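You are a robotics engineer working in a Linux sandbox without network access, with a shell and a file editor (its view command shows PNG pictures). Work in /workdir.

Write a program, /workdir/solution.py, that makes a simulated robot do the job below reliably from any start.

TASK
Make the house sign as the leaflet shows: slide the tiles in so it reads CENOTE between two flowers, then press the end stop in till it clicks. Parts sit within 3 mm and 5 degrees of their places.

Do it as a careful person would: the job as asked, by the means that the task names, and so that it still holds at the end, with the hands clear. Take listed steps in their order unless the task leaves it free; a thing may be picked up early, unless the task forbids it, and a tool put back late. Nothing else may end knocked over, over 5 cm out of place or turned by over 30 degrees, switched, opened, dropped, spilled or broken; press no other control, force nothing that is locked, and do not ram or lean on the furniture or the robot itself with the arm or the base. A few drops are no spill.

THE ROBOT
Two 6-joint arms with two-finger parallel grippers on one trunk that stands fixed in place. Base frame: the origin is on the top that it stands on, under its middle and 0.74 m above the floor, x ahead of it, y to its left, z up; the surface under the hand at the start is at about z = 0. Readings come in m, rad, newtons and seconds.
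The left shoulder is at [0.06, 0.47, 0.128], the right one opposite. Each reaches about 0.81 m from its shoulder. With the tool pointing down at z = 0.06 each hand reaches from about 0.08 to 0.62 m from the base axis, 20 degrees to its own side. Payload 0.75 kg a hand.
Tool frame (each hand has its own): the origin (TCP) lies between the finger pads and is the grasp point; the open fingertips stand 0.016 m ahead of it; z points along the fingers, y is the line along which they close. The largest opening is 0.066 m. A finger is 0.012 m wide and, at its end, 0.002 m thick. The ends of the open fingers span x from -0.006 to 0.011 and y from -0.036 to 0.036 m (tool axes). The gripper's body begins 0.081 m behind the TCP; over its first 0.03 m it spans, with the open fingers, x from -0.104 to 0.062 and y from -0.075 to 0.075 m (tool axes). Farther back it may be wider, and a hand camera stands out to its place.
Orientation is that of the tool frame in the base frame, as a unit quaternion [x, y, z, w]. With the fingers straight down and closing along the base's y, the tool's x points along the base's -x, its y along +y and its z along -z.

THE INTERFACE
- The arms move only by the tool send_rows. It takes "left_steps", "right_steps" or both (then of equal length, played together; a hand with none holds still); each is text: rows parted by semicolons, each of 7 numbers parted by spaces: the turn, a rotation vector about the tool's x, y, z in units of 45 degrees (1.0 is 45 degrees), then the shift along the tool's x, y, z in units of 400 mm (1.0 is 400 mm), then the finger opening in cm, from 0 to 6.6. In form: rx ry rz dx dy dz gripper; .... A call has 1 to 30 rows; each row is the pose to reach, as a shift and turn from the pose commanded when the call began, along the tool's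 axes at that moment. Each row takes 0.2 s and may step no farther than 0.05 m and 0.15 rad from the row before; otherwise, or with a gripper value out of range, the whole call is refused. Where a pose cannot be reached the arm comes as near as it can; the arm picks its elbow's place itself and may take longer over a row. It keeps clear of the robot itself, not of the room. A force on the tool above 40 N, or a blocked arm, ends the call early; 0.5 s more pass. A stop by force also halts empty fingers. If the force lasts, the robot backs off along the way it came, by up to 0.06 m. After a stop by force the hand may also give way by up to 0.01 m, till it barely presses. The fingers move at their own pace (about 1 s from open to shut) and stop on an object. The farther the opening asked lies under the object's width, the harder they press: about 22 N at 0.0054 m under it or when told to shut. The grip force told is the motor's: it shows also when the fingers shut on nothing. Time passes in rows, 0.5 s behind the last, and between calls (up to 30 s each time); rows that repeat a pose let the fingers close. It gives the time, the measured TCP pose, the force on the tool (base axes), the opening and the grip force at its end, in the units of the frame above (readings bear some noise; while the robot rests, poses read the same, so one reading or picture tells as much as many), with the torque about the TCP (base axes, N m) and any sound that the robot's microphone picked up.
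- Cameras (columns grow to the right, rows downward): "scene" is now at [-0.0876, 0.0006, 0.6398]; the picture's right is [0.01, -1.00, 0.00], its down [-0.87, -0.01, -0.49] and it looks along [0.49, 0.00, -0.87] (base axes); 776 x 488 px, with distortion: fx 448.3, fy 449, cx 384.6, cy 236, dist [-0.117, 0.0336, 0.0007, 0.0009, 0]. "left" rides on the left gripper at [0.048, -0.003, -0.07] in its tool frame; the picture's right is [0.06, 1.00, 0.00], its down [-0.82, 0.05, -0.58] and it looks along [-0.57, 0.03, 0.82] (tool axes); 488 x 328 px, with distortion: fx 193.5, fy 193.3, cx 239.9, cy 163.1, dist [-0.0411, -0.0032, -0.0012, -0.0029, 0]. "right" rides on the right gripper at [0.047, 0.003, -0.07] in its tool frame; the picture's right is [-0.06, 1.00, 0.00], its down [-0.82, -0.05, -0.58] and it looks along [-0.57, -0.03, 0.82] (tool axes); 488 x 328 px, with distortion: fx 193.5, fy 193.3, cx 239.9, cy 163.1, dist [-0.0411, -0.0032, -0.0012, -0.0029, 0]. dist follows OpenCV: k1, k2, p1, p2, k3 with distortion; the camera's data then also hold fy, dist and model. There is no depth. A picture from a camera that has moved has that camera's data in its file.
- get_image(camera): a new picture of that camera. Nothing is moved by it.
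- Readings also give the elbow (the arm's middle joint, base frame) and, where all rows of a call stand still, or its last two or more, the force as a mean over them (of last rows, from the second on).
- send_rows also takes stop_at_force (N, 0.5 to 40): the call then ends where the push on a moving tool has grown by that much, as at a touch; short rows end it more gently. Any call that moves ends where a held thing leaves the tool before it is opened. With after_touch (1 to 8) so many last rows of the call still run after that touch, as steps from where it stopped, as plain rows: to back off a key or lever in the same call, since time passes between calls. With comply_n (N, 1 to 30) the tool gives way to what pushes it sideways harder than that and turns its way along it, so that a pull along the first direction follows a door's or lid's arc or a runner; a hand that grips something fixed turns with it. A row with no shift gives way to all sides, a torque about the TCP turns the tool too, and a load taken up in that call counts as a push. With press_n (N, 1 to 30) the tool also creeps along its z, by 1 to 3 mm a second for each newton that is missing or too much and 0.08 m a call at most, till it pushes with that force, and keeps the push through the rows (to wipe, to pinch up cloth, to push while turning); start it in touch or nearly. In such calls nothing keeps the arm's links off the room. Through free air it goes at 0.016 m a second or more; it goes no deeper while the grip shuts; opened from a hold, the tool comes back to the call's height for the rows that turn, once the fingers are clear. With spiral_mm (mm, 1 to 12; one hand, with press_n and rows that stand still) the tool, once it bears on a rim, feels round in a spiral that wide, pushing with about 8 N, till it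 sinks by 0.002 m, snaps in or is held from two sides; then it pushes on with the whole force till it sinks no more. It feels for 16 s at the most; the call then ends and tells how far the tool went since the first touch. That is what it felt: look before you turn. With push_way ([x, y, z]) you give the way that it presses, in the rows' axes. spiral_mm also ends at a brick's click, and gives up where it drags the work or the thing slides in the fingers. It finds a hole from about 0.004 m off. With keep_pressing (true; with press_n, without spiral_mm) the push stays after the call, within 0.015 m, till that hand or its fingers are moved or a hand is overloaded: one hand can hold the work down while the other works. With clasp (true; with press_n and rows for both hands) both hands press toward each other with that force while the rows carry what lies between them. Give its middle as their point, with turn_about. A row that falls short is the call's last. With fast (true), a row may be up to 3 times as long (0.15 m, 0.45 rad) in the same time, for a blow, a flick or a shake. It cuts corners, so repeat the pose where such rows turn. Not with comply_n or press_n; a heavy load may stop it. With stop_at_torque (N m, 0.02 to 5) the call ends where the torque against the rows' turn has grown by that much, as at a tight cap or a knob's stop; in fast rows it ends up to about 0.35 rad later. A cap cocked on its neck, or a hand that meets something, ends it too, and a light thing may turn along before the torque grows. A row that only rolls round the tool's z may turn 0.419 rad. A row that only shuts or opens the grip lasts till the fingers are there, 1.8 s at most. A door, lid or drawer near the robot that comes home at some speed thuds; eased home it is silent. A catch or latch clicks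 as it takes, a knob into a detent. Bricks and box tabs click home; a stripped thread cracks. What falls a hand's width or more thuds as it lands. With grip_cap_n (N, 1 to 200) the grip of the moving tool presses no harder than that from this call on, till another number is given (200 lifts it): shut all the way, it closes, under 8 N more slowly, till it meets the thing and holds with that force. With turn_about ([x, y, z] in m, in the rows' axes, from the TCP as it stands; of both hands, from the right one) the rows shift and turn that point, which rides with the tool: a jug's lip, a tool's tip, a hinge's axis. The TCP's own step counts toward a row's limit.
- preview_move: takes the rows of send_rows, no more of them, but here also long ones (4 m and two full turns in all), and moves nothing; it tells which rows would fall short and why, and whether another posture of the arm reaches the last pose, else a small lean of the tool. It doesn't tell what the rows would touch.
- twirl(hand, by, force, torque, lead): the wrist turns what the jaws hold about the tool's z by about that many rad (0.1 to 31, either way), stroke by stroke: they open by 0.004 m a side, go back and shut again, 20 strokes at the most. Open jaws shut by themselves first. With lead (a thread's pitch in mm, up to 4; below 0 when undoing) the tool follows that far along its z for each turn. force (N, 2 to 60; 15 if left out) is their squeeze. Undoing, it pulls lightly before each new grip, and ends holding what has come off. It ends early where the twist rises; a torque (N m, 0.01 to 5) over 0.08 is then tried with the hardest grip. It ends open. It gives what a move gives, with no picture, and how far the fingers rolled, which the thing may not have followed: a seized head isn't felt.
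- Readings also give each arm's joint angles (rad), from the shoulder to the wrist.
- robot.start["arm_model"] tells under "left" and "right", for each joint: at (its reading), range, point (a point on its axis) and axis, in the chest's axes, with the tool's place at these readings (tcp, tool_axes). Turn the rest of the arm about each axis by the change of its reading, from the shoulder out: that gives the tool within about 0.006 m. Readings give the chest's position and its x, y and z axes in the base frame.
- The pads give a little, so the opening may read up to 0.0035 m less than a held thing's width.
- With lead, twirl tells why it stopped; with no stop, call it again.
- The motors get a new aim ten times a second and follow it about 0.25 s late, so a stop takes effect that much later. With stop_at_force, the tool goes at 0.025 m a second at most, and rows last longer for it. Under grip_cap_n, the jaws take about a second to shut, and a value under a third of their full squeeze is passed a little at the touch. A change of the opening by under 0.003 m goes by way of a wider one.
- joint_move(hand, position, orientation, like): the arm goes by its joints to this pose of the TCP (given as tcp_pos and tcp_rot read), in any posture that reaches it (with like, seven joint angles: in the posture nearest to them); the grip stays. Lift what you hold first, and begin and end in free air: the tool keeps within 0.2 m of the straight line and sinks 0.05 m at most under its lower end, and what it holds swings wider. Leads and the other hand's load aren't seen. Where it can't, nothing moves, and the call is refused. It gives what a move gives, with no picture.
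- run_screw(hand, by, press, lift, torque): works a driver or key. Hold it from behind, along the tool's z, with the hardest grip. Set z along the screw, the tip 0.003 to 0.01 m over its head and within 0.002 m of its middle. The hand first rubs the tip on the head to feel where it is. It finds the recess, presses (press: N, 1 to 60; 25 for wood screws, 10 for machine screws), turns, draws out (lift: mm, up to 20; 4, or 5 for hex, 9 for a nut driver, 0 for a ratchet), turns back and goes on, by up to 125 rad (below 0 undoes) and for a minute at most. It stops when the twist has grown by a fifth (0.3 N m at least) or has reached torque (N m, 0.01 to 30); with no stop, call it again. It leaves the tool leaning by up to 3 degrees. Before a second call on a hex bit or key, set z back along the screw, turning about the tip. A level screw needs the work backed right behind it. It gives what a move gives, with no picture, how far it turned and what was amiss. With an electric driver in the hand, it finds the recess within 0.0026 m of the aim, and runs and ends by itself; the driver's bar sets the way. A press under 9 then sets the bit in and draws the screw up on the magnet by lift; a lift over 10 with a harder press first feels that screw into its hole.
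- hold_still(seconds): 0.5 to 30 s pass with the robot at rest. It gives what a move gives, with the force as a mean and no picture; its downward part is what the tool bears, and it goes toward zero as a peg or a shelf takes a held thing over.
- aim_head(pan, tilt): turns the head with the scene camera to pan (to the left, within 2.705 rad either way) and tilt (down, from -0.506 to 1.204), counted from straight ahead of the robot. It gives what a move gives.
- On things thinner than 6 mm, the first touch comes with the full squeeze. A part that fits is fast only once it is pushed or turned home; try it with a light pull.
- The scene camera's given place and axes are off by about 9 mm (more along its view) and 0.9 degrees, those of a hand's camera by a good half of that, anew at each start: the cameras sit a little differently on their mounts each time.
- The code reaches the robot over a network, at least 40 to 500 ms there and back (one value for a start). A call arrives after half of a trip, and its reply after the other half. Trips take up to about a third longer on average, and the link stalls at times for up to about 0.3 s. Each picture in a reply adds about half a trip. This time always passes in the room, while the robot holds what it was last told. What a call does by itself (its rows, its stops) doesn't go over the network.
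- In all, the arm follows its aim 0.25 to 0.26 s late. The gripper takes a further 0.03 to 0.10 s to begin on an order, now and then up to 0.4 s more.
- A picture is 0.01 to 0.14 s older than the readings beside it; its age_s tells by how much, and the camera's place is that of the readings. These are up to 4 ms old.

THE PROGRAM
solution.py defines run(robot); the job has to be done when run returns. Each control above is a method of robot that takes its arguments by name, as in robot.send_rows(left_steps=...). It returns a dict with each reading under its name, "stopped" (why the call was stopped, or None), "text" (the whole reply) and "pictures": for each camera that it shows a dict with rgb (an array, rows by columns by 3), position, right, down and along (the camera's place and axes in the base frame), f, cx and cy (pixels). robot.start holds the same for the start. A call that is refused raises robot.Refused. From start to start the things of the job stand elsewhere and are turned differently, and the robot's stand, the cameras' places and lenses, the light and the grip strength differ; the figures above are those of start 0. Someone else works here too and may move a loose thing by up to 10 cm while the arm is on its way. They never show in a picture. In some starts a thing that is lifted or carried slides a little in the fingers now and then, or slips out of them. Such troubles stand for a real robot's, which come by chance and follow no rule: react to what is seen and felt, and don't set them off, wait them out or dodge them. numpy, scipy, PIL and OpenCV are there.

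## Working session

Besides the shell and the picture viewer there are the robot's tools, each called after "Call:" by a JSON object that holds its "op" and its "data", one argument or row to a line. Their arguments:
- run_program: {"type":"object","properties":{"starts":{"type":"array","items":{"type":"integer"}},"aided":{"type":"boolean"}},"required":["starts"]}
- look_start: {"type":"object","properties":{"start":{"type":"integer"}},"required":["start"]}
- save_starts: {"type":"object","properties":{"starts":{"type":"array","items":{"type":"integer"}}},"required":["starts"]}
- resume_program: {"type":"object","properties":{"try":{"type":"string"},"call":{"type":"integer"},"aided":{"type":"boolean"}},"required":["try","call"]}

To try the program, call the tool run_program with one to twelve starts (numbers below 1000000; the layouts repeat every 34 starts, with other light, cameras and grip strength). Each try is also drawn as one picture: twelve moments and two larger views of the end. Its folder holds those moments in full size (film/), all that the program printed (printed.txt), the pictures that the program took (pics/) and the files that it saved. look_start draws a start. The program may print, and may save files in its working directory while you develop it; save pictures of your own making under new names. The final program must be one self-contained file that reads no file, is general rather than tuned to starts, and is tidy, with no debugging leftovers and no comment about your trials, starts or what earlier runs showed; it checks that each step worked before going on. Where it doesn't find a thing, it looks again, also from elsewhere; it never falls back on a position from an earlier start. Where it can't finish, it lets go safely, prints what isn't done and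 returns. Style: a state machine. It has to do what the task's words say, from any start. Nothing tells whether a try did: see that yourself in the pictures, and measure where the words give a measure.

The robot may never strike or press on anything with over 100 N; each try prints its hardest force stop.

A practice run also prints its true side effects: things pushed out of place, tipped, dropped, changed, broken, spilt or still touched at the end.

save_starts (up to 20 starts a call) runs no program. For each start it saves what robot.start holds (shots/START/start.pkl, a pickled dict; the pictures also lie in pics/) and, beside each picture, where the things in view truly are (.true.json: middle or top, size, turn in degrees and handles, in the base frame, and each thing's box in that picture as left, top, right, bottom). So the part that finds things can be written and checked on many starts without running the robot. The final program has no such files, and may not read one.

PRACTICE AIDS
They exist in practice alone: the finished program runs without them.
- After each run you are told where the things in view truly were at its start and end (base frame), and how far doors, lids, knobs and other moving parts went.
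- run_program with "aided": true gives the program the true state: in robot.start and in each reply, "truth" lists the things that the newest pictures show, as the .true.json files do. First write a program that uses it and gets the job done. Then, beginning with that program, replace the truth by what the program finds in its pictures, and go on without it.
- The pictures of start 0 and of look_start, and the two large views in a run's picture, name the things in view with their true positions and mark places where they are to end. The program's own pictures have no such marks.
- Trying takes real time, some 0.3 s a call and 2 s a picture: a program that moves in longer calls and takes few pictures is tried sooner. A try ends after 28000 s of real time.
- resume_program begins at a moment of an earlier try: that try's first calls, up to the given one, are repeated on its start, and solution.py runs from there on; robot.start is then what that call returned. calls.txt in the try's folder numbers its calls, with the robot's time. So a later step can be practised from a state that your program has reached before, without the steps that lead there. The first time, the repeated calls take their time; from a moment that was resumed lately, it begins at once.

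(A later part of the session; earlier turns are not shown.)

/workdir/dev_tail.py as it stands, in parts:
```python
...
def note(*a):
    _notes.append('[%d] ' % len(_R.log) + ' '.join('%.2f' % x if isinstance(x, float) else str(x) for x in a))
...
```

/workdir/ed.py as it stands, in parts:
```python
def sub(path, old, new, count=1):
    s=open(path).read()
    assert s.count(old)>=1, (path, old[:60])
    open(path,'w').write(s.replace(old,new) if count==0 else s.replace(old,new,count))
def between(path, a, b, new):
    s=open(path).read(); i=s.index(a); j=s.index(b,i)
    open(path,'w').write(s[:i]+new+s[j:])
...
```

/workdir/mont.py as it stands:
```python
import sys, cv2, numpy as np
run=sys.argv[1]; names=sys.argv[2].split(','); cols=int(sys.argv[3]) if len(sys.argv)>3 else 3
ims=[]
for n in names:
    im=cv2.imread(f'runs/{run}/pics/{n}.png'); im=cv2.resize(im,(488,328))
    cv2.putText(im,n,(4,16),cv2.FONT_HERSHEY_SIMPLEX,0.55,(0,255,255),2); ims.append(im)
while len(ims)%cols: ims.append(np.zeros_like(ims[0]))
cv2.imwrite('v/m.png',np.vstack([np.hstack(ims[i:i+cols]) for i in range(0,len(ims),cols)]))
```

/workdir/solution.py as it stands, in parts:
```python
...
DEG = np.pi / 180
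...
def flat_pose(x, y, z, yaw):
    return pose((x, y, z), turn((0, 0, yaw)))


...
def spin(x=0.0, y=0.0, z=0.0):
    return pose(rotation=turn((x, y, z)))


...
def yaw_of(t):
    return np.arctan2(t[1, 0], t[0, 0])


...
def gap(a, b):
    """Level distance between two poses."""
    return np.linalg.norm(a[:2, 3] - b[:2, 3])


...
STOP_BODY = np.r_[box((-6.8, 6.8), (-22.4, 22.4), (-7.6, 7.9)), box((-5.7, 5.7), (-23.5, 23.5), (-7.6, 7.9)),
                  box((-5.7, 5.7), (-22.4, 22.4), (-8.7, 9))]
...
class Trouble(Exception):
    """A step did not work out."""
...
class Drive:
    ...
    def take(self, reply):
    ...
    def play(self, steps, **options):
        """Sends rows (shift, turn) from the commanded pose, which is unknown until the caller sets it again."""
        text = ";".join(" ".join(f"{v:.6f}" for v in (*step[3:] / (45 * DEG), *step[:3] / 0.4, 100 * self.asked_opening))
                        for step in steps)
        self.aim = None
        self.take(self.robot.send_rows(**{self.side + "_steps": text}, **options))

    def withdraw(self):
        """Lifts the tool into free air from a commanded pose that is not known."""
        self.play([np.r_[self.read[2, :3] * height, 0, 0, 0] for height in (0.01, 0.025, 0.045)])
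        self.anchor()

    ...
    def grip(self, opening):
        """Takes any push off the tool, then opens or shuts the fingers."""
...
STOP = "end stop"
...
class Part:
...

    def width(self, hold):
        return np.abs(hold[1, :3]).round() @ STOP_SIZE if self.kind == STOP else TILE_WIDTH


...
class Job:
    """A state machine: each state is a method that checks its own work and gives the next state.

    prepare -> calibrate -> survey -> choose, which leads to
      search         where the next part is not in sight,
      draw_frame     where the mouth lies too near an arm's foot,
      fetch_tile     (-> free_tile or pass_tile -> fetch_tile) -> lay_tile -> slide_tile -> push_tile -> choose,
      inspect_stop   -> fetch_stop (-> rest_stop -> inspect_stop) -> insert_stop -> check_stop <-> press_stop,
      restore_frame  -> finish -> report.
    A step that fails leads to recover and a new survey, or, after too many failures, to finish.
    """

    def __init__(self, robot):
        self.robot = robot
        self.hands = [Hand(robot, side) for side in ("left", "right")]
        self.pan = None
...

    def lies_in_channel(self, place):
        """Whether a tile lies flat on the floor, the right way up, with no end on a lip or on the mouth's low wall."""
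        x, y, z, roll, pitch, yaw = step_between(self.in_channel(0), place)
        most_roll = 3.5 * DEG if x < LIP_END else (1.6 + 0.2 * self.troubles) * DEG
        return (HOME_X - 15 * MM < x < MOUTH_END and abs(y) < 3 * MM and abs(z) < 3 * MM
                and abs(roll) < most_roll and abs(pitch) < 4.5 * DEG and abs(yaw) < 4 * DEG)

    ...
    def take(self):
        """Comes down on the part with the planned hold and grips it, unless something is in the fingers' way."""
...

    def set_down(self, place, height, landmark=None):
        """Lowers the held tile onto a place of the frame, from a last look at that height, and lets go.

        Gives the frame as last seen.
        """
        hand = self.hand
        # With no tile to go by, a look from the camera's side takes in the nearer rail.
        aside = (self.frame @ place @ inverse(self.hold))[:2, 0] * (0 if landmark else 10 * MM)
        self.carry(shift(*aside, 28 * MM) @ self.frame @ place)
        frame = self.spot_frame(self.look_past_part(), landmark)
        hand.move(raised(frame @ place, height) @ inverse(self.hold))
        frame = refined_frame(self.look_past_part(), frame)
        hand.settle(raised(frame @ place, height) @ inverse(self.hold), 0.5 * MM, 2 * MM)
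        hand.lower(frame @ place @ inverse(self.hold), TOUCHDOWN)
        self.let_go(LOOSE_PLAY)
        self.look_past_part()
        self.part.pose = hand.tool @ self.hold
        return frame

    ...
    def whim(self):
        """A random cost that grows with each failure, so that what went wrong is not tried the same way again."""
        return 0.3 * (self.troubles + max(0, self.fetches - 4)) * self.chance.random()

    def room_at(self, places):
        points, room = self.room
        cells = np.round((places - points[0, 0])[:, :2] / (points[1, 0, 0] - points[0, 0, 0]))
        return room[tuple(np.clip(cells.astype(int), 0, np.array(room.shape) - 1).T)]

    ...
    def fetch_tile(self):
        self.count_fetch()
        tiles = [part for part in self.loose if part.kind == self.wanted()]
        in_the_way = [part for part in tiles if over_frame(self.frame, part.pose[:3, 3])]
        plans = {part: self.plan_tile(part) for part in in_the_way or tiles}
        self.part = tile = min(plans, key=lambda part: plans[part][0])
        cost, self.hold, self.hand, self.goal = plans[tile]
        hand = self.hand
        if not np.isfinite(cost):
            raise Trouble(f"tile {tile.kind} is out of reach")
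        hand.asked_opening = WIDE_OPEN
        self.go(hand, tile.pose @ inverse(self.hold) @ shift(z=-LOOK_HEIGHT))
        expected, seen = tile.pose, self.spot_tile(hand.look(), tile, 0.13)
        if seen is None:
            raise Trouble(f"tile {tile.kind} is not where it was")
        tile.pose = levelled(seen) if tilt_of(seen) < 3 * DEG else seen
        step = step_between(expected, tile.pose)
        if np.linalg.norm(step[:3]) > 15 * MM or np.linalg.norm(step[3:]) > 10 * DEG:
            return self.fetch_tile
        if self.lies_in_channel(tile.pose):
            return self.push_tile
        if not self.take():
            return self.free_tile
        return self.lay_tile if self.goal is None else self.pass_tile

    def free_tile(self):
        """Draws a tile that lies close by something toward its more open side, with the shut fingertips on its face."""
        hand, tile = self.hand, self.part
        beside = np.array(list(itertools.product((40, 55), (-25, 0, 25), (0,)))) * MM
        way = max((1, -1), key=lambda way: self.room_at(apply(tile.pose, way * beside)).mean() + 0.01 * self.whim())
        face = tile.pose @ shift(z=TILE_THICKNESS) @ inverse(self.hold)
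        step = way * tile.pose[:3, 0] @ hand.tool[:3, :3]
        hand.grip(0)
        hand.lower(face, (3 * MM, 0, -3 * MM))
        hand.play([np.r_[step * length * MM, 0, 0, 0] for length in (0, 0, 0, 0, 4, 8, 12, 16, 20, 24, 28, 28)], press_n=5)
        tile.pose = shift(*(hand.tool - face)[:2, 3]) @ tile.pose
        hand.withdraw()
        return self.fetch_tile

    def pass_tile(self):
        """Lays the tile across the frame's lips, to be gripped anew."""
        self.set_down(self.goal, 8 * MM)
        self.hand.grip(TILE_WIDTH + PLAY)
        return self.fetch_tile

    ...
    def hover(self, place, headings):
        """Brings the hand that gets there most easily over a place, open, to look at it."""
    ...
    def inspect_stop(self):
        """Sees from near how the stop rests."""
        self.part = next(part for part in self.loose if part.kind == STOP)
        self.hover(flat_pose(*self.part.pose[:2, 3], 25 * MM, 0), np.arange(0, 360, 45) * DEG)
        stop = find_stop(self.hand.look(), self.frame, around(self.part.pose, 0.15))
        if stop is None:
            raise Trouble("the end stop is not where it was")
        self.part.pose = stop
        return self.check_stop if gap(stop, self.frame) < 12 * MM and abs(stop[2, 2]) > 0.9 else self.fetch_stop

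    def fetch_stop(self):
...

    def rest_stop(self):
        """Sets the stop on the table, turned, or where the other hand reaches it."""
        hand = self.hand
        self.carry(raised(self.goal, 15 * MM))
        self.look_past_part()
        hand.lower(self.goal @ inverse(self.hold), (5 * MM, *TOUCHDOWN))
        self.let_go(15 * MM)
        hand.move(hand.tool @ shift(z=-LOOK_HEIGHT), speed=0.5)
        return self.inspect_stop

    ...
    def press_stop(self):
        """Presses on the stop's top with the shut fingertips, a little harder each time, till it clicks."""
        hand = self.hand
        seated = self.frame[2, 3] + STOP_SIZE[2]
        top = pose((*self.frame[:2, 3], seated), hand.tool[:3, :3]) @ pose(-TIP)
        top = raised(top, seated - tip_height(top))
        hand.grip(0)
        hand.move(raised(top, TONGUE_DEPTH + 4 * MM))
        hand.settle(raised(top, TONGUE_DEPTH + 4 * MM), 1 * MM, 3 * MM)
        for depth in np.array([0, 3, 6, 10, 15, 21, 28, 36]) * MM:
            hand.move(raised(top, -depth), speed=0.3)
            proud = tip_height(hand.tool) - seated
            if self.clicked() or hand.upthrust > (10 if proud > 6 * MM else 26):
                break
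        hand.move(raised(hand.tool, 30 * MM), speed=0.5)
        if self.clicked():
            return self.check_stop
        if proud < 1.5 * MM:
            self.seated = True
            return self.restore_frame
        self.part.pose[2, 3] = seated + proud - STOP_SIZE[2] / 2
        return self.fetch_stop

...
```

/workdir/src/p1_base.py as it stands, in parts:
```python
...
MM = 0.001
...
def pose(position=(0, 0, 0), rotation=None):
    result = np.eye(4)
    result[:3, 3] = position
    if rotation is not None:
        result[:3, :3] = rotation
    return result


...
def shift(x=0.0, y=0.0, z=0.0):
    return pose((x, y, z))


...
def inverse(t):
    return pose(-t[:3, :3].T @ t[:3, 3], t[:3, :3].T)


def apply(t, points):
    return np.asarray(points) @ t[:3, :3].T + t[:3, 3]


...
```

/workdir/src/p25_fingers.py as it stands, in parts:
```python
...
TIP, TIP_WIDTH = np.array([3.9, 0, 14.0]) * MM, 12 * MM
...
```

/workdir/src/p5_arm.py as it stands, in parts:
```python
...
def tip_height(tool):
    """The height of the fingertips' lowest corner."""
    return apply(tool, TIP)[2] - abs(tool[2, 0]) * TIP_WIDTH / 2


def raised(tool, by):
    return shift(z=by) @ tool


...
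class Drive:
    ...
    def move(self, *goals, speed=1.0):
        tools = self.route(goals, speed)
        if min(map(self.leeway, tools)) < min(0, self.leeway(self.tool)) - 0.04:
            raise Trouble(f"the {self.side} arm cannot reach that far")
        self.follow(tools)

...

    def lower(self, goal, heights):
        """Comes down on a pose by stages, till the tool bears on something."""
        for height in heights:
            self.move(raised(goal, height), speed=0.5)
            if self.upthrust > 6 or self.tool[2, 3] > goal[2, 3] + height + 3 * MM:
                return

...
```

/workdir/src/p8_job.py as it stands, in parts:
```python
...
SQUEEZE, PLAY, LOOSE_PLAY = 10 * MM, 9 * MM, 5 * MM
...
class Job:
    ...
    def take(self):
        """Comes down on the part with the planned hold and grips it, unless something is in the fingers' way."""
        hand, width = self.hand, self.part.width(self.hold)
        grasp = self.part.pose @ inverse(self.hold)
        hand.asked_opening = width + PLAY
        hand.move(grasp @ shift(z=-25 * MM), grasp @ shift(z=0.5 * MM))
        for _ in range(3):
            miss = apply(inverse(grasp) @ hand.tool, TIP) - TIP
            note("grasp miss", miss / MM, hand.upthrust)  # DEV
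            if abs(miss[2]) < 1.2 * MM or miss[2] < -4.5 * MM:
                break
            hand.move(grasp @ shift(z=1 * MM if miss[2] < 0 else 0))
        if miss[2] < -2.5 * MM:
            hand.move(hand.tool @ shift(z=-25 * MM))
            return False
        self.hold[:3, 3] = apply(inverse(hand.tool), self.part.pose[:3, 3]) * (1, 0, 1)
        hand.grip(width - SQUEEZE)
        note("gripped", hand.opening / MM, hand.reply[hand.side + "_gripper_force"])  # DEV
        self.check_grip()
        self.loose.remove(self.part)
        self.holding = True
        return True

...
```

```bash
cd /workdir && ls runs/024_start32672/pics | grep png | tail -48 | tr '\n' ' '; echo; tail -85 runs/024_start32672/calls.txt | tr '\n' ';'; cat src/p45_stop*.py
```

```text
207_left.png 212_left.png 214_left.png 220_left.png 227_left.png 230_right.png 234_right.png 237_right.png 246_right.png 251_left.png 255_left.png 257_left.png 264_left.png 276_left.png 280_right.png 289_scene.png 291_left.png 296_left.png 298_left.png 306_left.png 313_left.png 323_left.png 325_scene.png 327_right.png 329_scene.png 331_right.png 333_right.png 339_scene.png 341_right.png 343_right.png 349_scene.png 351_right.png 353_right.png 358_scene.png 360_right.png 362_right.png 367_scene.png 369_right.png 371_right.png 380_scene.png 382_right.png 385_right.png 391_scene.png 393_right.png 395_right.png 400_scene.png 402_right.png 404_right.png 
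281 576.7 s send_rows;282 576.9 s get_image;283 581.3 s send_rows;284 581.5 s get_image;285 600.2 s send_rows;286 600.4 s get_image;287 603.9 s send_rows;288 604.1 s get_image;289 619.3 s send_rows;290 619.5 s get_image;291 628.6 s send_rows;292 628.9 s get_image;293 631.2 s send_rows;294 632.6 s send_rows;295 633.5 s joint_move;296 640.2 s send_rows;297 640.5 s get_image;298 652.2 s send_rows;299 652.5 s get_image;300 661.2 s send_rows;301 661.5 s get_image;302 663.9 s send_rows;303 665.2 s send_rows;304 666.1 s joint_move;305 672.9 s send_rows;306 673.9 s send_rows;307 674.3 s get_image;308 688.5 s send_rows;309 688.8 s get_image;310 697.0 s send_rows;311 697.2 s get_image;312 700.0 s send_rows;313 701.9 s send_rows;314 702.8 s joint_move;315 709.6 s send_rows;316 709.8 s get_image;317 723.8 s send_rows;318 724.1 s get_image;319 733.5 s send_rows;320 733.8 s get_image;321 736.3 s send_rows;322 738.3 s send_rows;323 745.1 s send_rows;324 746.0 s send_rows;325 746.3 s get_image;326 759.7 s send_rows;327 760.0 s get_image;328 769.0 s send_rows;329 769.3 s get_image;330 771.8 s send_rows;331 773.7 s send_rows;332 775.4 s send_rows;333 777.2 s send_rows;334 779.1 s send_rows;335 785.9 s send_rows;336 787.0 s send_rows;337 787.2 s get_image;338 802.1 s send_rows;339 802.3 s get_image;340 810.8 s send_rows;341 813.7 s send_rows;342 814.0 s get_image;343 816.7 s send_rows;344 818.5 s send_rows;345 819.5 s joint_move;346 826.2 s send_rows;347 827.2 s send_rows;348 827.4 s get_image;349 841.6 s send_rows;350 841.8 s get_image;351 850.2 s send_rows;352 850.4 s get_image;353 853.0 s send_rows;354 854.4 s send_rows;355 855.3 s joint_move;356 862.1 s send_rows;357 862.3 s get_image;358 875.6 s send_rows;359 875.9 s get_image;360 885.1 s send_rows;361 885.4 s get_image;362 887.9 s send_rows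;363 889.8 s send_rows;364 896.6 s send_rows;365 897.7 s send_rows;

# ---------------------------------------------------------------- the end stop
# Its pose is that of its body's middle: x across its thickness, y along it, z away from the tongue.

def box(*ranges):
    return np.array(list(itertools.product(*ranges))) * MM


STOP_BODY = np.r_[box((-6.8, 6.8), (-22.4, 22.4), (-7.6, 7.9)), box((-5.7, 5.7), (-23.5, 23.5), (-7.6, 7.9)),
                  box((-5.7, 5.7), (-22.4, 22.4), (-8.7, 9))]
STOP_TONGUE = np.r_[box((-2.3, 2.3), (-15, 15), (-15.5, -8)), box((-1.3, 1.3), (-14, 14), (-17,))]
STOP_CORNERS = np.r_[STOP_BODY, STOP_TONGUE]
STOP_SIZE, TONGUE_DEPTH = np.array([14, 48, 18]) * MM, 8 * MM
STANDING, LYING = shift(z=17 * MM), shift(z=7 * MM) @ spin(y=np.pi / 2)
UPSIDE_DOWN, ON_END = shift(z=9 * MM) @ spin(y=np.pi), shift(z=24 * MM) @ spin(x=np.pi / 2)
SEATED = shift(z=9 * MM)


def brassiness(view):
    """One on brass, nothing on wood and iron."""
    yellow = np.log((view.rgb[..., :2].min(-1) + 8) / (view.rgb[..., 2] + 8))
    return np.clip((yellow - np.clip(np.median(yellow), 0.15, 0.3) - 0.1) / 0.3, 0, 1)


def outside_stop(view, stop, pixels):
    """How many pixels each lies outside the stop's silhouette."""
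    distances = []
    for corners in (STOP_BODY, STOP_TONGUE):
        hull = cv2.convexHull(view.project(apply(stop, corners)).astype(np.float32))[:, 0]
        normals = (np.roll(hull, -1, 0) - hull)[:, ::-1] * (1, -1)
        normals = normals / (np.linalg.norm(normals, axis=1)[:, None] + 1e-9)
        distances.append((pixels @ normals.T - (hull * normals).sum(1)).max(1))
    return np.minimum(*distances)


def fit_stop(view, brass, guess, spread):
    """Aligns the stop's silhouette, which may look a little swollen, with the brass in a picture.

    The spread is along and about the guess's axes. Gives the pose, the likeness (to 1) and the share in view.
    """
    stop, swell, stiffness = guess, 0.0, np.diag(1 / np.r_[spread, 1] ** 2)
    pixel = view.pixel_size(guess[:3, 3])
    for blur in np.maximum(np.array([4, 1.5, 0.5]) * MM / pixel, 0.8):
        outline = view.project(apply(stop, STOP_CORNERS))
        low = np.maximum(outline.min(0) - 3 * blur - 3, 0).astype(int)
        high = np.minimum(outline.max(0) + 3 * blur + 4, brass.shape[::-1]).astype(int)
        if (high - low < 5).any():
            return stop, 0.0, 0.0
        stride = max(1, int(blur))
        window = np.s_[low[1]:high[1]:stride, low[0]:high[0]:stride]
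        pixels = np.moveaxis(np.mgrid[window][::-1], 0, -1)
        clear = view.clear[window] > 0

        def smooth(image):
            return blurred_within(image.astype(np.float32), clear, blur / stride)[clear]

        def drawn(step):
            outside = outside_stop(view, nudged(stop, step[:6]), pixels.reshape(-1, 2)).reshape(clear.shape)
            return smooth(np.clip(0.5 + (swell + step[6] - outside) / (1.5 * stride), 0, 1))

        seen = smooth(cv2.blur(brass, (stride, stride))[window])
        steps = blur * np.repeat([0.2 * pixel, 10 * pixel, 0.2], (3, 3, 1))
        for _ in range(6):
            wanted = drawn(np.zeros(7))
            if wanted.sum() < 5:
                return stop, 0.0, 0.0
            slopes = np.stack([drawn(step) - wanted for step in np.diag(steps)], 1) / steps
            weights = np.full(len(seen), 0.15 * stride ** 2 / blur ** 2)
            step = robust_step(slopes, seen - wanted, weights, 0.4, stiffness, np.r_[step_between(stop, guess), -swell])
            stop, swell = nudged(stop, step[:6]), swell + step[6]
            if np.linalg.norm(step / steps) < 0.3:
                break
    near = outside_stop(view, stop, pixels[clear]) < 4 * MM / pixel
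    likeness = 1 - ((seen - wanted)[near] ** 2).sum() / (wanted ** 2).sum()
    return stop, likeness, wanted.sum() * stride ** 2 / max(cv2.contourArea(cv2.convexHull(outline.astype(np.float32))), 1)


def resting_spread(stop, reach):
    """The freedoms, in its own axes, of a stop that rests on something level."""
    return np.ravel([(reach, reach, 0.3 * MM), (DEG, DEG, 40 * DEG)] @ np.abs(stop[:3, :3]))


def find_stop(view, frame, area):
    """The end stop's pose within an area, however it rests there, or None."""
    brass = brassiness(view)
    points = view.top_down(area, 15 * MM, 2 * MM)[0]
    seen, clear = view.sample(points, brass)
    blobs, count = ndimage.label(ndimage.binary_opening((seen > 0.6) & clear, iterations=2))
    fits = []
    for blob in (points[blobs == number] for number in range(1, count + 1)):
        if not 80 < len(blob) < 700:
            continue
        x, y = np.linalg.eigh(np.cov(blob[:, :2].T))[1][:, 0]
        middle = blob.mean(0)
        grounds = [0]
        if over_frame(frame, middle):
            grounds.append(FLOOR + TILE_THICKNESS * (apply(inverse(frame), middle)[0] < LIP_END))
        for attitude, turns, doubt in ((shift(z=2 * MM) @ STANDING, (0, 40, -40), 0), (LYING, (0, 180, 40, 220, -40, 140), 0),
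                                       (UPSIDE_DOWN, (0,), 0.05), (ON_END, (0, 90, 180, 270), 0.02)):
            for ground, turned in itertools.product(grounds, turns):
                guess = flat_pose(*middle[:2], ground, np.arctan2(y, x) + turned * DEG) @ attitude
                stop, likeness, share = fit_stop(view, brass, guess, resting_spread(guess, 0.02))
                if likeness > 0.85 and share > 0.5:
                    fits.append((likeness - doubt, stop))
    return max(fits, key=lambda fit: fit[0])[1] if fits else None


def find_room(view, frame):
    """A grid of points on the table, and how far each lies from anything that stands on it."""
    points, colours, clear = view.top_down(TABLE, 5 * MM, 4 * MM)
    warm, light = ndimage.median_filter(warmth(colours), 3), np.log(colours.mean(2) + 8)
    taken = ~clear | (abs(warm - np.median(warm[clear])) > 0.15) | (light - ndimage.median_filter(light, 25) > 0.2)
    return points, 4 * MM * ndimage.distance_transform_edt(~taken & ~over_frame(frame, points))
```

View /workdir/runs/024_start32672/film.png

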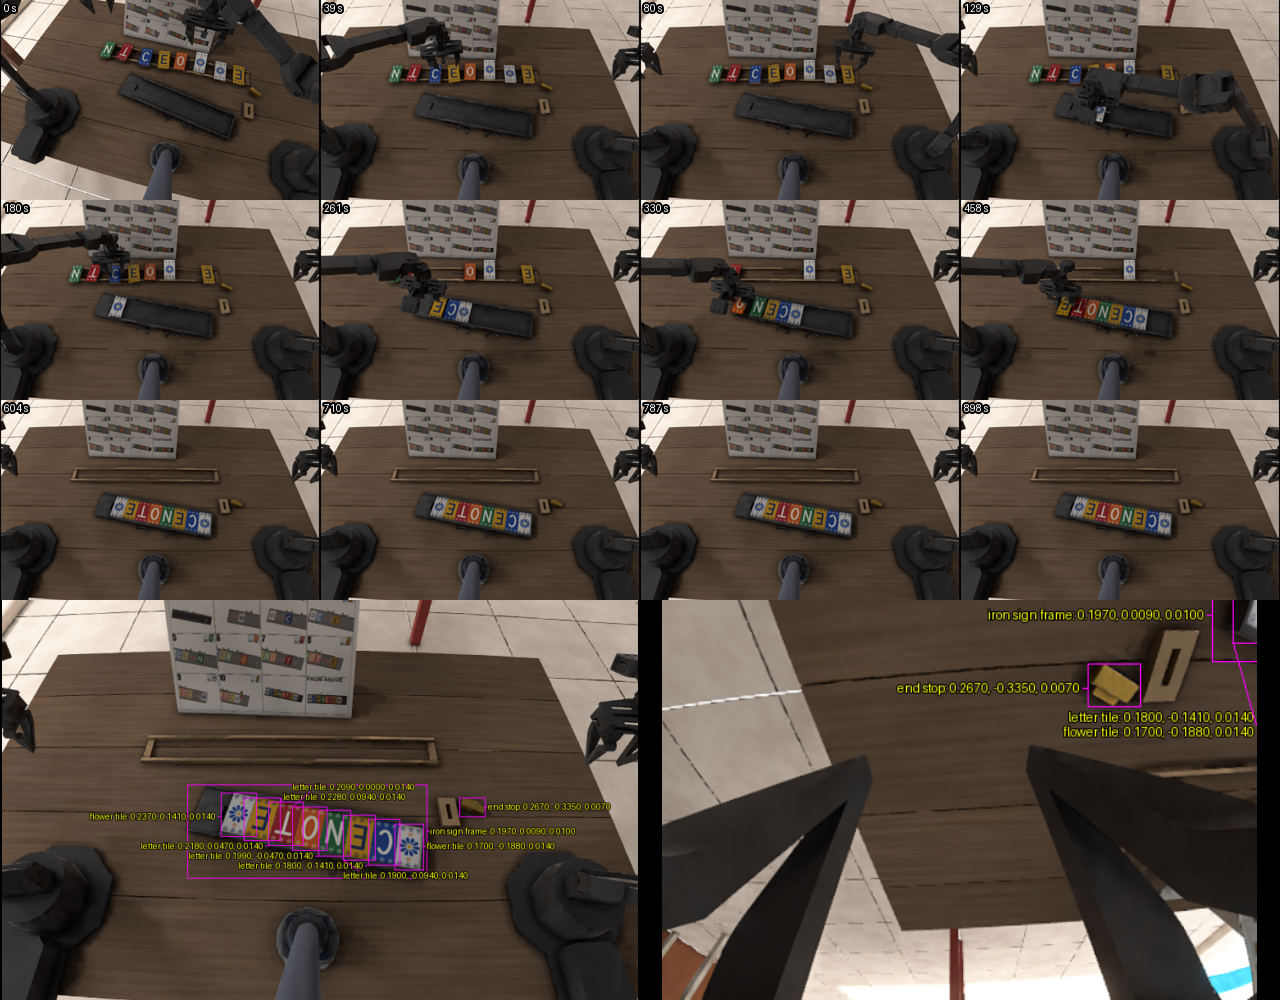

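```bash
cd /workdir && python3 mont.py 024_start32672 327_right,329_scene,331_right,333_right,343_right,362_right,371_right,385_right,404_right 3; sed -n '/def plan_stop/,/def count_fetch/p' solution.py | head -5; ls runs | head -80 | tr '\n' ' '; ls
```

```text
    def plan_stop(self, stop):
        """The first leg of the easiest way into the slot, as (hold, hand, place): the slot, or the table to grip it anew."""
        points, room = self.room
        ease = np.minimum(room, 0.06) - (room < 0.03)
        spots = [points.reshape(-1, 3)[np.argmax(ease - 0.15 * np.linalg.norm((points - near)[..., :2] * weight, axis=2))]
002_start1 004_start0 005_start0 006_start0 006_start10 006_start5 007_start0 007_start1 007_start3 007_start5 007_start6 007_start7 008_start0 008_start10 008_start4 009_start0 009_start10 009_start2 009_start22 009_start25 009_start4 010_start0 010_start10 010_start2 010_start25 011_start0 011_start10 011_start12 011_start15 011_start17 011_start2 011_start25 011_start30 012_start0 012_start15 012_start22 012_start8 013_start0 013_start10 013_start15 013_start2 013_start22 013_start29 013_start3 013_start8 014_start11 014_start13 014_start14 014_start16 014_start18 014_start19 014_start20 014_start21 014_start23 014_start24 014_start26 014_start9 015_start29 016_start13 016_start16 016_start19 016_start20 017_start34 017_start35 017_start36 017_start37 017_start38 017_start39 017_start40 017_start41 017_start42 017_start44 017_start46 018_start29 018_start49 018_start51 018_start56 018_start59 018_start61 018_start62 V.py
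a2.py
a3.py
a4.py
a5.py
ana.py
ba.py
build.sh
cam.py
dev_extra.py
dev_log.py
dev_probe.py
dev_stop_only.py
dev_stop_pics.py
dev_tail.py
e1.py
e10.py
e2.py
e3.py
e30.py
e4.py
e5.py
e6.py
e7.py
e8.py
e9.py
ed.py
faces.pkl
final.sh
final_v1.py
final_v2.py
fr1.py
fr2.py
fr3.py
kin.py
lay.py
lg.py
mont.py
mv.py
mv2.py
mv3.py
nt.sh
o1.txt
o2.txt
obs.pkl
pics
runs
shots
solution.py
src
src_bak_011
src_bak_014
src_bak_019
start0
stats.py
stops.pkl
stops2.pkl
t1.py
t10.py
t11.py
t12.py
t13.py
t14.py
t15.py
t16.py
t17.py
t18.py
t19.py
t2.py
t20.py
t21.py
t22.py
t23.py
t24.py
t25.py
t26.py
t27.py
t28.py
t29.py
t3.py
t30.py
t31.py
t32.py
t33.py
t34.py
t35.py
t36.py
t37.py
t38.py
t39.py
t4.py
t40.py
t41.py
t42.py
t5.py
t6.py
t7.py
t8.py
t9.py
v
vs.py
vw.py
xlib.py
```

View /workdir/v/m.png

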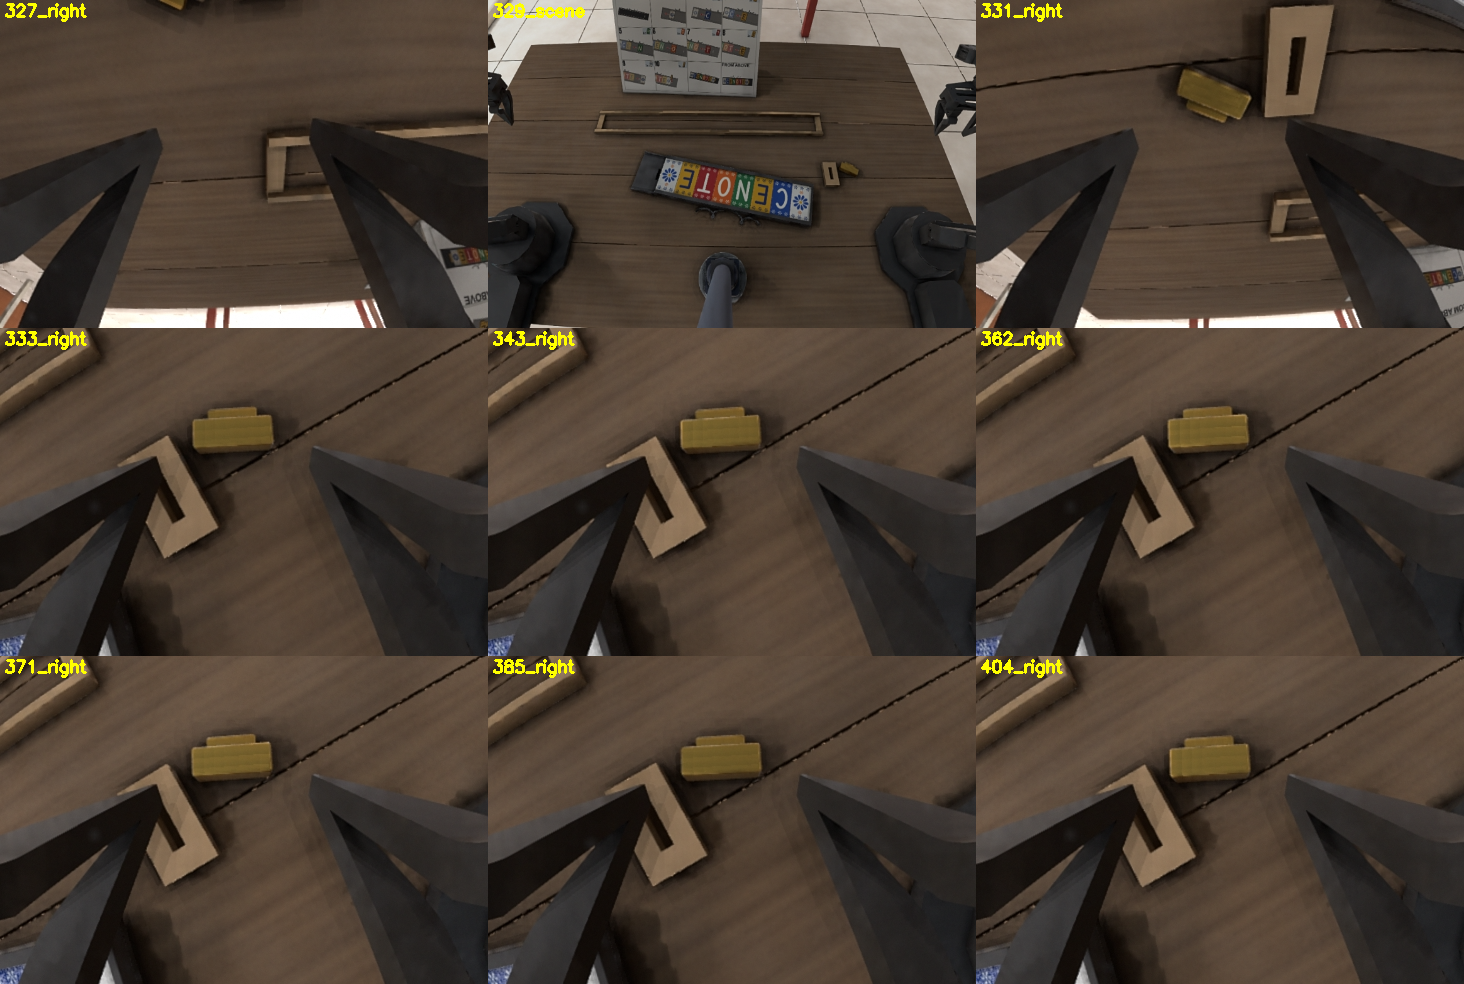

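```bash
cd /workdir && cat dev_stop_only.py build.sh final.sh; cat > t43.py <<'EOF'
import sys,re,glob,numpy as np
np.set_printoptions(precision=2,suppress=True,linewidth=200)
R={}
for run in sys.argv[1:]:
  for f in glob.glob(f'runs/{run}_start*/notes.txt'):
    st=''; prev=False
    for l in open(f):
        if '== ' in l: st=l.split()[2]
        m=re.match(r'\[(\d+)\] (grasp miss|stage) (\S*?) ?\[([^\]]*)\]',l)
        if m:
            R.setdefault((st,m[2],m[3],'again' if prev and m[2]!='stage' else 'first'),[]).append(np.array(m[4].split(),float))
        prev=bool(m) and m[2]!='stage'
for k in sorted(R):
    a=np.array(R[k]); print(k,len(a)); print(np.percentile(a,[0,2,50,98,100],axis=0).T)
EOF
python3 t43.py 016 017 018 020 023; grep -l "== free_tile" runs/*/notes.txt
```

```text
_cal = Job.calibrate
def _c(self):
    r = _cal(self); self.count = 8; return r
_c.__name__ = 'calibrate'
Job.calibrate = _c
Job.loose_tiles = lambda self, view, found: [Part(k, p) for k, p, _ in found]
#!/bin/bash
cd /workdir; cat $(ls src/p[0-9]*.py | python -c "import sys;print(' '.join(sorted(sys.stdin.read().split(),key=lambda f:f.split('_')[0])))") dev_tail.py dev_extra.py > solution.py; python -c "import solution"
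#!/bin/bash
cd /workdir; python - <<'P'
import glob,re
text=''
for f in sorted(glob.glob('src/p[0-9]*.py'),key=lambda f:f.split('_')[0]):
    text+=''.join(l for l in open(f) if '# DEV' not in l).strip('\n')+'\n\n\n'
open('solution.py','w').write(text.rstrip('\n')+'\n')
P
python -c "import solution"; wc solution.py
('fetch_stop', 'grasp miss', '', 'again') 22
[[-3.29 -2.97 -0.22  3.23  3.31]
 [-1.   -0.84 -0.01  1.53  1.58]
 [-0.29 -0.21  1.09  3.01  3.13]]
('fetch_stop', 'grasp miss', '', 'first') 65
[[-3.94 -2.19 -0.33  1.89  2.79]
 [-1.33 -1.11  0.05  1.74  1.94]
 [-1.24 -0.78  0.64  3.45  4.23]]
('fetch_tile', 'grasp miss', '', 'again') 180
[[-2.47 -1.48 -0.13  1.52  1.88]
 [-1.82 -1.1   0.1   1.49  1.82]
 [-3.88 -3.28  0.38  3.15  4.67]]
('fetch_tile', 'grasp miss', '', 'first') 448
[[ -2.99  -1.69   0.01   1.96   3.59]
 [ -1.74  -1.55   0.1    1.66   2.42]
 [-11.54  -2.88   0.6    2.99   4.67]]
runs/016_start20/notes.txt
runs/017_start35/notes.txt
runs/017_start38/notes.txt
runs/017_start41/notes.txt
runs/017_start44/notes.txt
runs/018_start59/notes.txt
runs/023_start20420/notes.txt
```

```bash
cd /workdir && cat > e31.py <<'EOF'
from ed import *
sub(A, '''    def lower(self, goal, heights):
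''', '''    def approach(self, goal):
        """Goes to a pose along the fingers, by stages. Gives whether their way was free."""
        def miss():
            return apply(inverse(goal) @ self.tool, TIP) - TIP

        for short in np.array([25, 16, 8, -0.5]) * MM:
            self.move(goal @ shift(z=-short))
            note("stage", int(short / MM), (miss() + (0, 0, short)) / MM, self.upthrust)  # DEV
            if miss()[2] + short < -4.5 * MM or abs(miss()[0]) > 6 * MM:
                return False
        for _ in range(3):
            note("grasp miss", miss() / MM, self.upthrust)  # DEV
            if abs(miss()[2]) < 1.2 * MM:
                break
            self.move(goal @ shift(z=1 * MM if miss()[2] < 0 else 0))
        return miss()[2] > -2.5 * MM

    def touching(self, point):
        """The pose that has the fingertips on a point, with the tool turned as it is."""
        tool = pose(point, self.tool[:3, :3]) @ pose(-TIP)
        return raised(tool, point[2] - tip_height(tool))

    def lower(self, goal, heights):
''')
between(J, '''        grasp = self.part.pose @ inverse(self.hold)
        hand.asked_opening = width + PLAY
''', '''            hand.move(hand.tool @ shift(z=-25 * MM))
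''', '''        hand.asked_opening = width + PLAY
        if not hand.approach(self.part.pose @ inverse(self.hold)):
''')
EOF
cat ed.py; python3 e31.py; sed -n '/    def take(self):/,/def has_grip/p' src/p8_job*.py
```

```text
def sub(path, old, new, count=1):
    s=open(path).read()
    assert s.count(old)>=1, (path, old[:60])
    open(path,'w').write(s.replace(old,new) if count==0 else s.replace(old,new,count))
def between(path, a, b, new):
    s=open(path).read(); i=s.index(a); j=s.index(b,i)
    open(path,'w').write(s[:i]+new+s[j:])
J='src/p8_job.py'; A='src/p5_arm.py'; H='src/p6_hand.py'; P='src/p45_stop.py'; F='src/p4_frame.py'; T='src/p3_tiles.py'
    def take(self):
        """Comes down on the part with the planned hold and grips it, unless something is in the fingers' way."""
        hand, width = self.hand, self.part.width(self.hold)
        hand.asked_opening = width + PLAY
        if not hand.approach(self.part.pose @ inverse(self.hold)):
            hand.move(hand.tool @ shift(z=-25 * MM))
            return False
        self.hold[:3, 3] = apply(inverse(hand.tool), self.part.pose[:3, 3]) * (1, 0, 1)
        hand.grip(width - SQUEEZE)
        note("gripped", hand.opening / MM, hand.reply[hand.side + "_gripper_force"])  # DEV
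        self.check_grip()
        self.loose.remove(self.part)
        self.holding = True
        return True

    def has_grip(self):
```

```bash
cd /workdir && cat > e32.py <<'EOF'
from ed import *
sub(J, '''    def width(self, hold):
''', '''    def top(self):
        """A level pose in the middle of its upper side."""
        height = apply(self.pose, STOP_BODY)[:, 2].max() if self.kind == STOP else self.pose[2, 3]
        return flat_pose(*self.pose[:2, 3], height, yaw_of(self.pose))

    def width(self, hold):
''')
between(J, '''    def free_tile(self):
''', '''    def pass_tile(self):
''', '''    def free_tile(self):
        self.draw_aside(np.array([0, 180]) * DEG)
        return self.fetch_tile

''')
sub(J, '''    def set_down(self, place, height, landmark=None):
''', '''    def draw_aside(self, turns):
        """Draws a part that lies close by something the most open of these ways, with the shut fingertips on its top."""
        hand, top = self.hand, self.part.top()
        beside = np.array(list(itertools.product((40, 55), (-25, 0, 25), (0,)))) * MM
        way = max((top @ spin(z=turned) for turned in turns),
                  key=lambda way: self.room_at(apply(way, beside)).mean() + 0.01 * self.whim())
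        start = hand.touching(top[:3, 3])
        hand.grip(0)
        hand.lower(start, (8 * MM, 3 * MM, 0, -3 * MM))
        step = way[:3, 0] @ hand.tool[:3, :3]
        hand.play([np.r_[step * length * MM, 0, 0, 0] for length in (0, 0, 0, 0, 4, 8, 12, 16, 20, 24, 28, 28)], press_n=5)
        note("dragged", way[:2, 0], (hand.tool - start)[:3, 3] / MM, hand.upthrust)  # DEV
        self.part.pose = shift(*(hand.tool - start)[:2, 3]) @ self.part.pose
        hand.withdraw()

    def set_down(self, place, height, landmark=None):
''')
sub(J, '''        if not self.take():
            raise Trouble("the fingers do not get down beside the end stop")
        self.hand.move(''', '''        if not self.take():
            return self.free_stop
        self.hand.move(''')
sub(J, '''    def rest_stop(self):
''', '''    def free_stop(self):
        if self.at_slot(self.part.pose):
            raise Trouble("the fingers do not get down beside the end stop")
        self.hover(self.part.top(), np.arange(0, 360, 45) * DEG)
        self.draw_aside(np.arange(0, 360, 30) * DEG)
        return self.inspect_stop

    def rest_stop(self):
''')
sub(J, '''        return self.check_stop if gap(stop, self.frame) < 12 * MM and abs(stop[2, 2]) > 0.9 else self.fetch_stop
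''', '''        return self.check_stop if self.at_slot(stop) else self.fetch_stop
''')
sub(J, '''    def lies_in_channel(self, place):
''', '''    def at_slot(self, stop):
        return gap(stop, self.frame) < 12 * MM and abs(stop[2, 2]) > 0.9

    def lies_in_channel(self, place):
''')
sub(J, '''        top = pose((*self.frame[:2, 3], seated), hand.tool[:3, :3]) @ pose(-TIP)
        top = raised(top, seated - tip_height(top))
''', '''        top = hand.touching((*self.frame[:2, 3], seated))
''')
sub(J, '''-> fetch_stop (-> rest_stop -> inspect_stop) ->''', '''-> fetch_stop (-> free_stop or rest_stop -> inspect_stop) ->''')
EOF
python3 e32.py && cat dev_extra.py; ./build.sh && grep -n "inspect_stop   ->" solution.py
```

```text
1165:      inspect_stop   -> fetch_stop (-> free_stop or rest_stop -> inspect_stop) -> insert_stop -> check_stop <-> press_stop,
```

Call:
{"op": "run_program", "data": {
  "starts": [32672,20420],
  "aided": true
}}

```text
start 32672: the program ran to its end; ended at 835 s after 420 calls; force stops 0; side effects: none; picture: runs/025_start32672/film.png
truly, at the start (base frame, m): iron sign frame middle [0.197, 0.009, 0.01], turned 79.0 degrees; flower tile middle [0.429, -0.061, 0.015], turned -90.0 degrees; letter tile middle [0.399, 0.178, 0.016], turned -87.0 degrees; letter tile middle [0.405, -0.23, 0.016], turned 90.0 degrees; letter tile middle [0.4, 0.359, 0.016], turned -89.0 degrees; letter tile middle [0.414, 0.025, 0.016], turned -89.0 degrees; letter tile middle [0.405, 0.277, 0.016], turned 84.0 degrees; letter tile middle [0.404, 0.097, 0.016], turned -82.0 degrees; flower tile middle [0.405, -0.15, 0.016], turned -90.0 degrees; end stop middle [0.336, -0.301, 0.013], turned -29.0 degrees; leaflet middle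 [0.605, 0.114, 0.133], turned -92.0 degrees
truly, at the end (base frame, m): iron sign frame middle [0.197, 0.009, 0.01], turned 79.0 degrees; flower tile middle [0.237, 0.141, 0.014], turned 79.0 degrees; letter tile middle [0.181, -0.141, 0.014], turned 79.0 degrees; letter tile middle [0.228, 0.094, 0.014], turned 79.0 degrees; letter tile middle [0.199, -0.047, 0.014], turned 79.0 degrees; letter tile middle [0.209, 0.0, 0.014], turned 79.0 degrees; letter tile middle [0.218, 0.047, 0.014], turned 79.0 degrees; letter tile middle [0.19, -0.094, 0.014], turned 79.0 degrees; flower tile middle [0.171, -0.188, 0.014], turned 79.0 degrees; end stop middle [0.243, 0.174, 0.015], turned 79.0 degrees
lay_tile: the left arm stopped short (stopped in row 18 (left hand): the held thing left the tool; the commanded pose is now the measured one)
lay_tile: the left arm stopped short (stopped in row 9 (left hand): the held thing left the tool; the commanded pose is now the measured one)
Done: the sign reads CENOTE between two flowers and the end stop has clicked home.

start 20420: the program ran to its end; ended at 659 s after 383 calls; force stops 0; side effects: none; picture: runs/025_start20420/film.png
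truly, at the start (base frame, m): iron sign frame middle [0.217, 0.004, 0.01], turned -68.0 degrees; flower tile middle [0.432, -0.162, 0.015], turned -89.0 degrees; letter tile middle [0.455, 0.07, 0.016], turned -90.0 degrees; letter tile middle [0.455, -0.33, 0.016], turned 90.0 degrees; letter tile middle [0.404, 0.304, 0.004], turned -55.0 degrees; letter tile middle [0.455, -0.09, 0.016], turned -90.0 degrees; letter tile middle [0.459, 0.173, 0.016], turned 93.0 degrees; letter tile middle [0.45, -0.019, 0.016], turned -93.0 degrees; flower tile middle [0.452, -0.245, 0.016], turned -94.0 degrees; end stop middle [0.323, -0.312, 0.013], turned -95.0 degrees
truly, at the end (base frame, m): iron sign frame middle [0.217, 0.004, 0.01], turned -68.0 degrees; flower tile middle [0.257, -0.128, 0.014], turned -68.0 degrees; letter tile middle [0.15, 0.139, 0.014], turned -68.0 degrees; letter tile middle [0.168, 0.094, 0.014], turned -68.0 degrees; letter tile middle [0.185, 0.05, 0.014], turned -68.0 degrees; letter tile middle [0.203, 0.005, 0.014], turned -68.0 degrees; letter tile middle [0.221, -0.039, 0.014], turned -68.0 degrees; letter tile middle [0.239, -0.084, 0.014], turned -68.0 degrees; flower tile middle [0.132, 0.184, 0.014], turned -68.0 degrees; end stop middle [0.269, -0.16, 0.015], turned -68.0 degrees
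Done: the sign reads CENOTE between two flowers and the end stop has clicked home.
```

```bash
cd /workdir && awk '/== inspect_stop/{p=1} p' runs/025_start32672/notes.txt | grep -v "in line" | cut -c1-170 | head -70; grep -B6 -A6 "== free_tile" runs/025_start20420/notes.txt | cut -c1-150; python3 t43.py 025
```

```text
[362] == inspect_stop 8 left 714.10
[364] stop [ 337.86 -301.83   19.03   -3.99    0.19  152.87] [-0.05 -0.01  1.  ] [-0.22 -0.79  0.01]
[364] == fetch_stop 8 right 729.90
[364] plan stop 4.63 right 3 0.00 19 [ 324.    0.   17.   -0.   -0. -120.]
[366] again 0.9945557 [ 1.64 -0.99 -0.23  0.66 -1.34 -0.41]
[367] stage 25 [ 0.88 -1.17  0.8 ] -1.10
[368] stage 16 [ 0.65 -0.39  0.25] 1.30
[369] stage 8 [ 0.33 -1.05  0.89] 0.50
[370] stage 0 [ 0.21 -0.4   1.13] 0.00
[370] grasp miss [ 0.21 -0.4   1.63] 0.00
[371] grasp miss [ 0.25 -0.53  1.42] -2.40
[372] grasp miss [ 1.46 -1.12  1.09] -2.00
[374] gripped 46.80 28.70
[376] held stop 0.99947375 [ 0.46 -0.14  0.42  0.02  3.82  0.13]
[376] held stop 0.9994728 [ 0.39 -0.16  0.41  0.03  0.04  0.13]
[376] held 0.9994728 [ 0.39 -0.16  0.41  0.03  0.04  0.13]
[376] == rest_stop 8 right 750.50
[378] held stop 0.9985146 [ 0.45 -0.05  0.26 -0.01  3.1  -0.1 ]
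[378] held stop 0.99850583 [ 0.39 -0.06  0.24 -0.01  0.04 -0.09]
[378] held 0.99850583 [ 0.39 -0.06  0.24 -0.01  0.04 -0.09]
[382] down [-1.58 -0.68  2.22 -0.03  0.81 -0.12]
[385] == inspect_stop 8 right 768.30
[387] stop [ 324.51    2.36   18.99    0.29   -0.32 -120.28] [-0.    0.01  1.  ] [0.3  0.64 0.07]
[387] == fetch_stop 8 right 770.70
[387] plan stop 0.32 left 0 0.00 2 [ 241.31  171.64   19.09   -0.     -0.   -100.8 ]
[390] again 0.96771425 [ 1.44  1.32 -0.13 -0.64 -0.24 -0.18]
[391] stage 25 [ 1.33  0.26 -0.59] -1.30
[392] stage 16 [-0.03  0.44 -0.92] 0.40
[393] stage 8 [-0.12  0.74 -0.15] -2.30
[394] stage 0 [0.06 0.51 0.41] 0.70
[394] grasp miss [0.06 0.51 0.91] 0.70
[395] gripped 13.40 28.30
[397] held stop 0.99821067 [ 0.11 -0.17 -1.33 -1.28  0.11 -0.02]
[397] held stop 0.9983069 [ 0.1  -0.06 -1.7  -0.06  0.11 -0.06]
[397] held 0.9983069 [ 0.1  -0.06 -1.7  -0.06  0.11 -0.06]
[397] == insert_stop 8 left 797.10
[399] held stop 0.9923044 [-0.09  1.07 -0.34 -3.15  0.03  0.3 ]
[399] held stop 0.99170333 [-0.13  1.36 -1.34 -0.14  0.04  0.27]
[399] held 0.99170333 [0. 0. 0. 0. 0. 0.]
[399] landmark 0.78 [ 1.68  1.09 -0.24  0.    0.    0.38]
[399] frame {'rim': (59, 1.0), 'end': (32, 1.0), 'slot': (19, 0.95), 'lip': (37, 0.97)} [ 0.18 -0.18 -1.45  0.01  0.05  0.09]
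[401] held stop 0.9895122 [ 0.07  0.76 -0.06 -3.7   0.06  0.26]
[401] held stop 0.9882158 [-0.04  1.   -0.99 -0.1   0.02  0.08]
[401] held 0.9882158 [0. 0. 0. 0. 0. 0.]
[401] refined [-0.07 -0.37 -0.1   0.    0.    0.07]
[404] above [ 0.08  0.34 10.39  0.02 -0.07 -0.26]
[406] down [-0.15 -0.09  2.4  -0.17  0.07  0.02]
[409] == check_stop 8 left 816.00
[412] landmark 0.66 [-0.6   0.27  1.83  0.    0.   -0.07]
[412] frame {'rim': (139, 0.87), 'end': (29, 1.0), 'slot': (0, 0.0), 'lip': (105, 0.81)} [-1.05  0.04  0.77  0.   -0.46 -0.04]
[412] check 0.9629502 [ 0.31 -2.6   0.33  0.36 -0.24  0.54] False
[412] == press_stop 8 left 818.70
[415] TEXT None ['heard: snap']
[415] pressed 0.00 0.48 [ 0.1  -0.21 18.49] [-2.2, 1.5, -1.0] True
[416] == check_stop 8 left 827.50
[419] landmark 0.66 [ 0.72  0.3   1.17  0.    0.   -0.13]
[419] frame {'rim': (146, 0.87), 'end': (29, 1.0), 'slot': (0, 0.0), 'lip': (105, 0.84)} [ 0.18  0.03  0.02  0.05 -0.49 -0.02]
[419] check 0.95714 [-0.07 -2.08  1.17  0.34 -0.34  0.37] True
[419] == restore_frame 8 left 830.10
[419] == finish 8 left 830.10
[420] == report 8 left 834.60
[142] plan N 3.42 left [0. 0. 0.] True
[146] spot N 1.00 1.00 [-0.13  1.02 -0.78 -0.39 -0.47  0.08]
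[147] stage 25 [-0.37 -0.62 -1.  ] -1.00
[148] stage 16 [ 0.04 -0.11  0.2 ] 0.70
[149] stage 8 [ 0.21 -0.91 -3.4 ] 8.60
[150] stage 0 [  0.02  -1.29 -11.42] 19.50
[151] == free_tile 3 left 276.10
[158] dragged [-0.59  0.81] [-8.94 13.39 -0.52] 13.50
[160] == fetch_tile 3 left 290.10
[160] plan N 3.42 left [0. 0. 0.] True
[162] spot N 0.99 1.00 [-9.05 -2.4  -0.26 -0.32 -0.02  0.09]
[163] stage 25 [-0.52 -0.83 -0.09] -0.40
[164] stage 16 [-0.44 -0.77  0.11] -0.40
('fetch_stop', 'grasp miss', '', 'again') 2
[[ 0.25  0.27  0.85  1.44  1.46]
 [-1.12 -1.11 -0.83 -0.54 -0.53]
 [ 1.09  1.1   1.25  1.41  1.42]]
('fetch_stop', 'grasp miss', '', 'first') 3
[[-0.48 -0.46  0.06  0.2   0.21]
 [-0.4  -0.4  -0.34  0.48  0.51]
 [ 0.91  0.92  1.11  1.61  1.63]]
('fetch_stop', 'stage', '0', 'first') 3
[[-0.48 -0.46  0.06  0.2   0.21]
 [-0.4  -0.4  -0.34  0.48  0.51]
 [ 0.41  0.42  0.61  1.11  1.13]]
('fetch_stop', 'stage', '16', 'first') 3
[[-0.03 -0.02  0.15  0.63  0.65]
 [-0.39 -0.39 -0.37  0.41  0.44]
 [-0.92 -0.9  -0.51  0.22  0.25]]
('fetch_stop', 'stage', '25', 'first') 3
[[ 0.86  0.86  0.88  1.31  1.33]
 [-1.17 -1.13 -0.16  0.24  0.26]
 [-0.59 -0.58 -0.37  0.75  0.8 ]]
('fetch_stop', 'stage', '8', 'first') 3
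[[-0.12 -0.1   0.33  0.96  0.99]
 [-1.05 -1.04 -0.68  0.68  0.74]
 [-0.15 -0.14  0.06  0.86  0.89]]
('fetch_tile', 'grasp miss', '', 'again') 11
[[-0.39 -0.38  0.15  0.92  0.94]
 [-1.09 -1.03 -0.23  0.75  0.88]
 [-1.55 -1.55  1.34  2.3   2.48]]
('fetch_tile', 'grasp miss', '', 'first') 24
[[-0.91 -0.75 -0.11  0.86  1.11]
 [-1.55 -1.15  0.03  0.84  1.01]
 [-1.52 -1.27  0.3   2.15  2.48]]
('fetch_tile', 'stage', '0', 'first') 25
[[ -0.91  -0.74  -0.1    0.85   1.11]
 [ -1.55  -1.43   0.01   0.83   1.01]
 [-11.42  -6.91  -0.2    1.64   1.98]]
('fetch_tile', 'stage', '16', 'first') 25
[[-1.17 -1.08 -0.08  0.61  0.79]
 [-1.25 -1.17 -0.1   1.33  1.43]
 [-1.67 -1.2   0.26  1.88  1.92]]
('fetch_tile', 'stage', '25', 'first') 25
[[-1.35 -1.28 -0.22  1.29  1.75]
 [-1.1  -1.04  0.07  1.25  1.27]
 [-2.12 -1.95 -0.24  2.02  2.31]]
('fetch_tile', 'stage', '8', 'first') 25
[[-1.32 -1.24  0.07  0.98  1.01]
 [-0.94 -0.93 -0.02  1.38  1.42]
 [-3.4  -2.42  0.18  3.63  4.47]]
```

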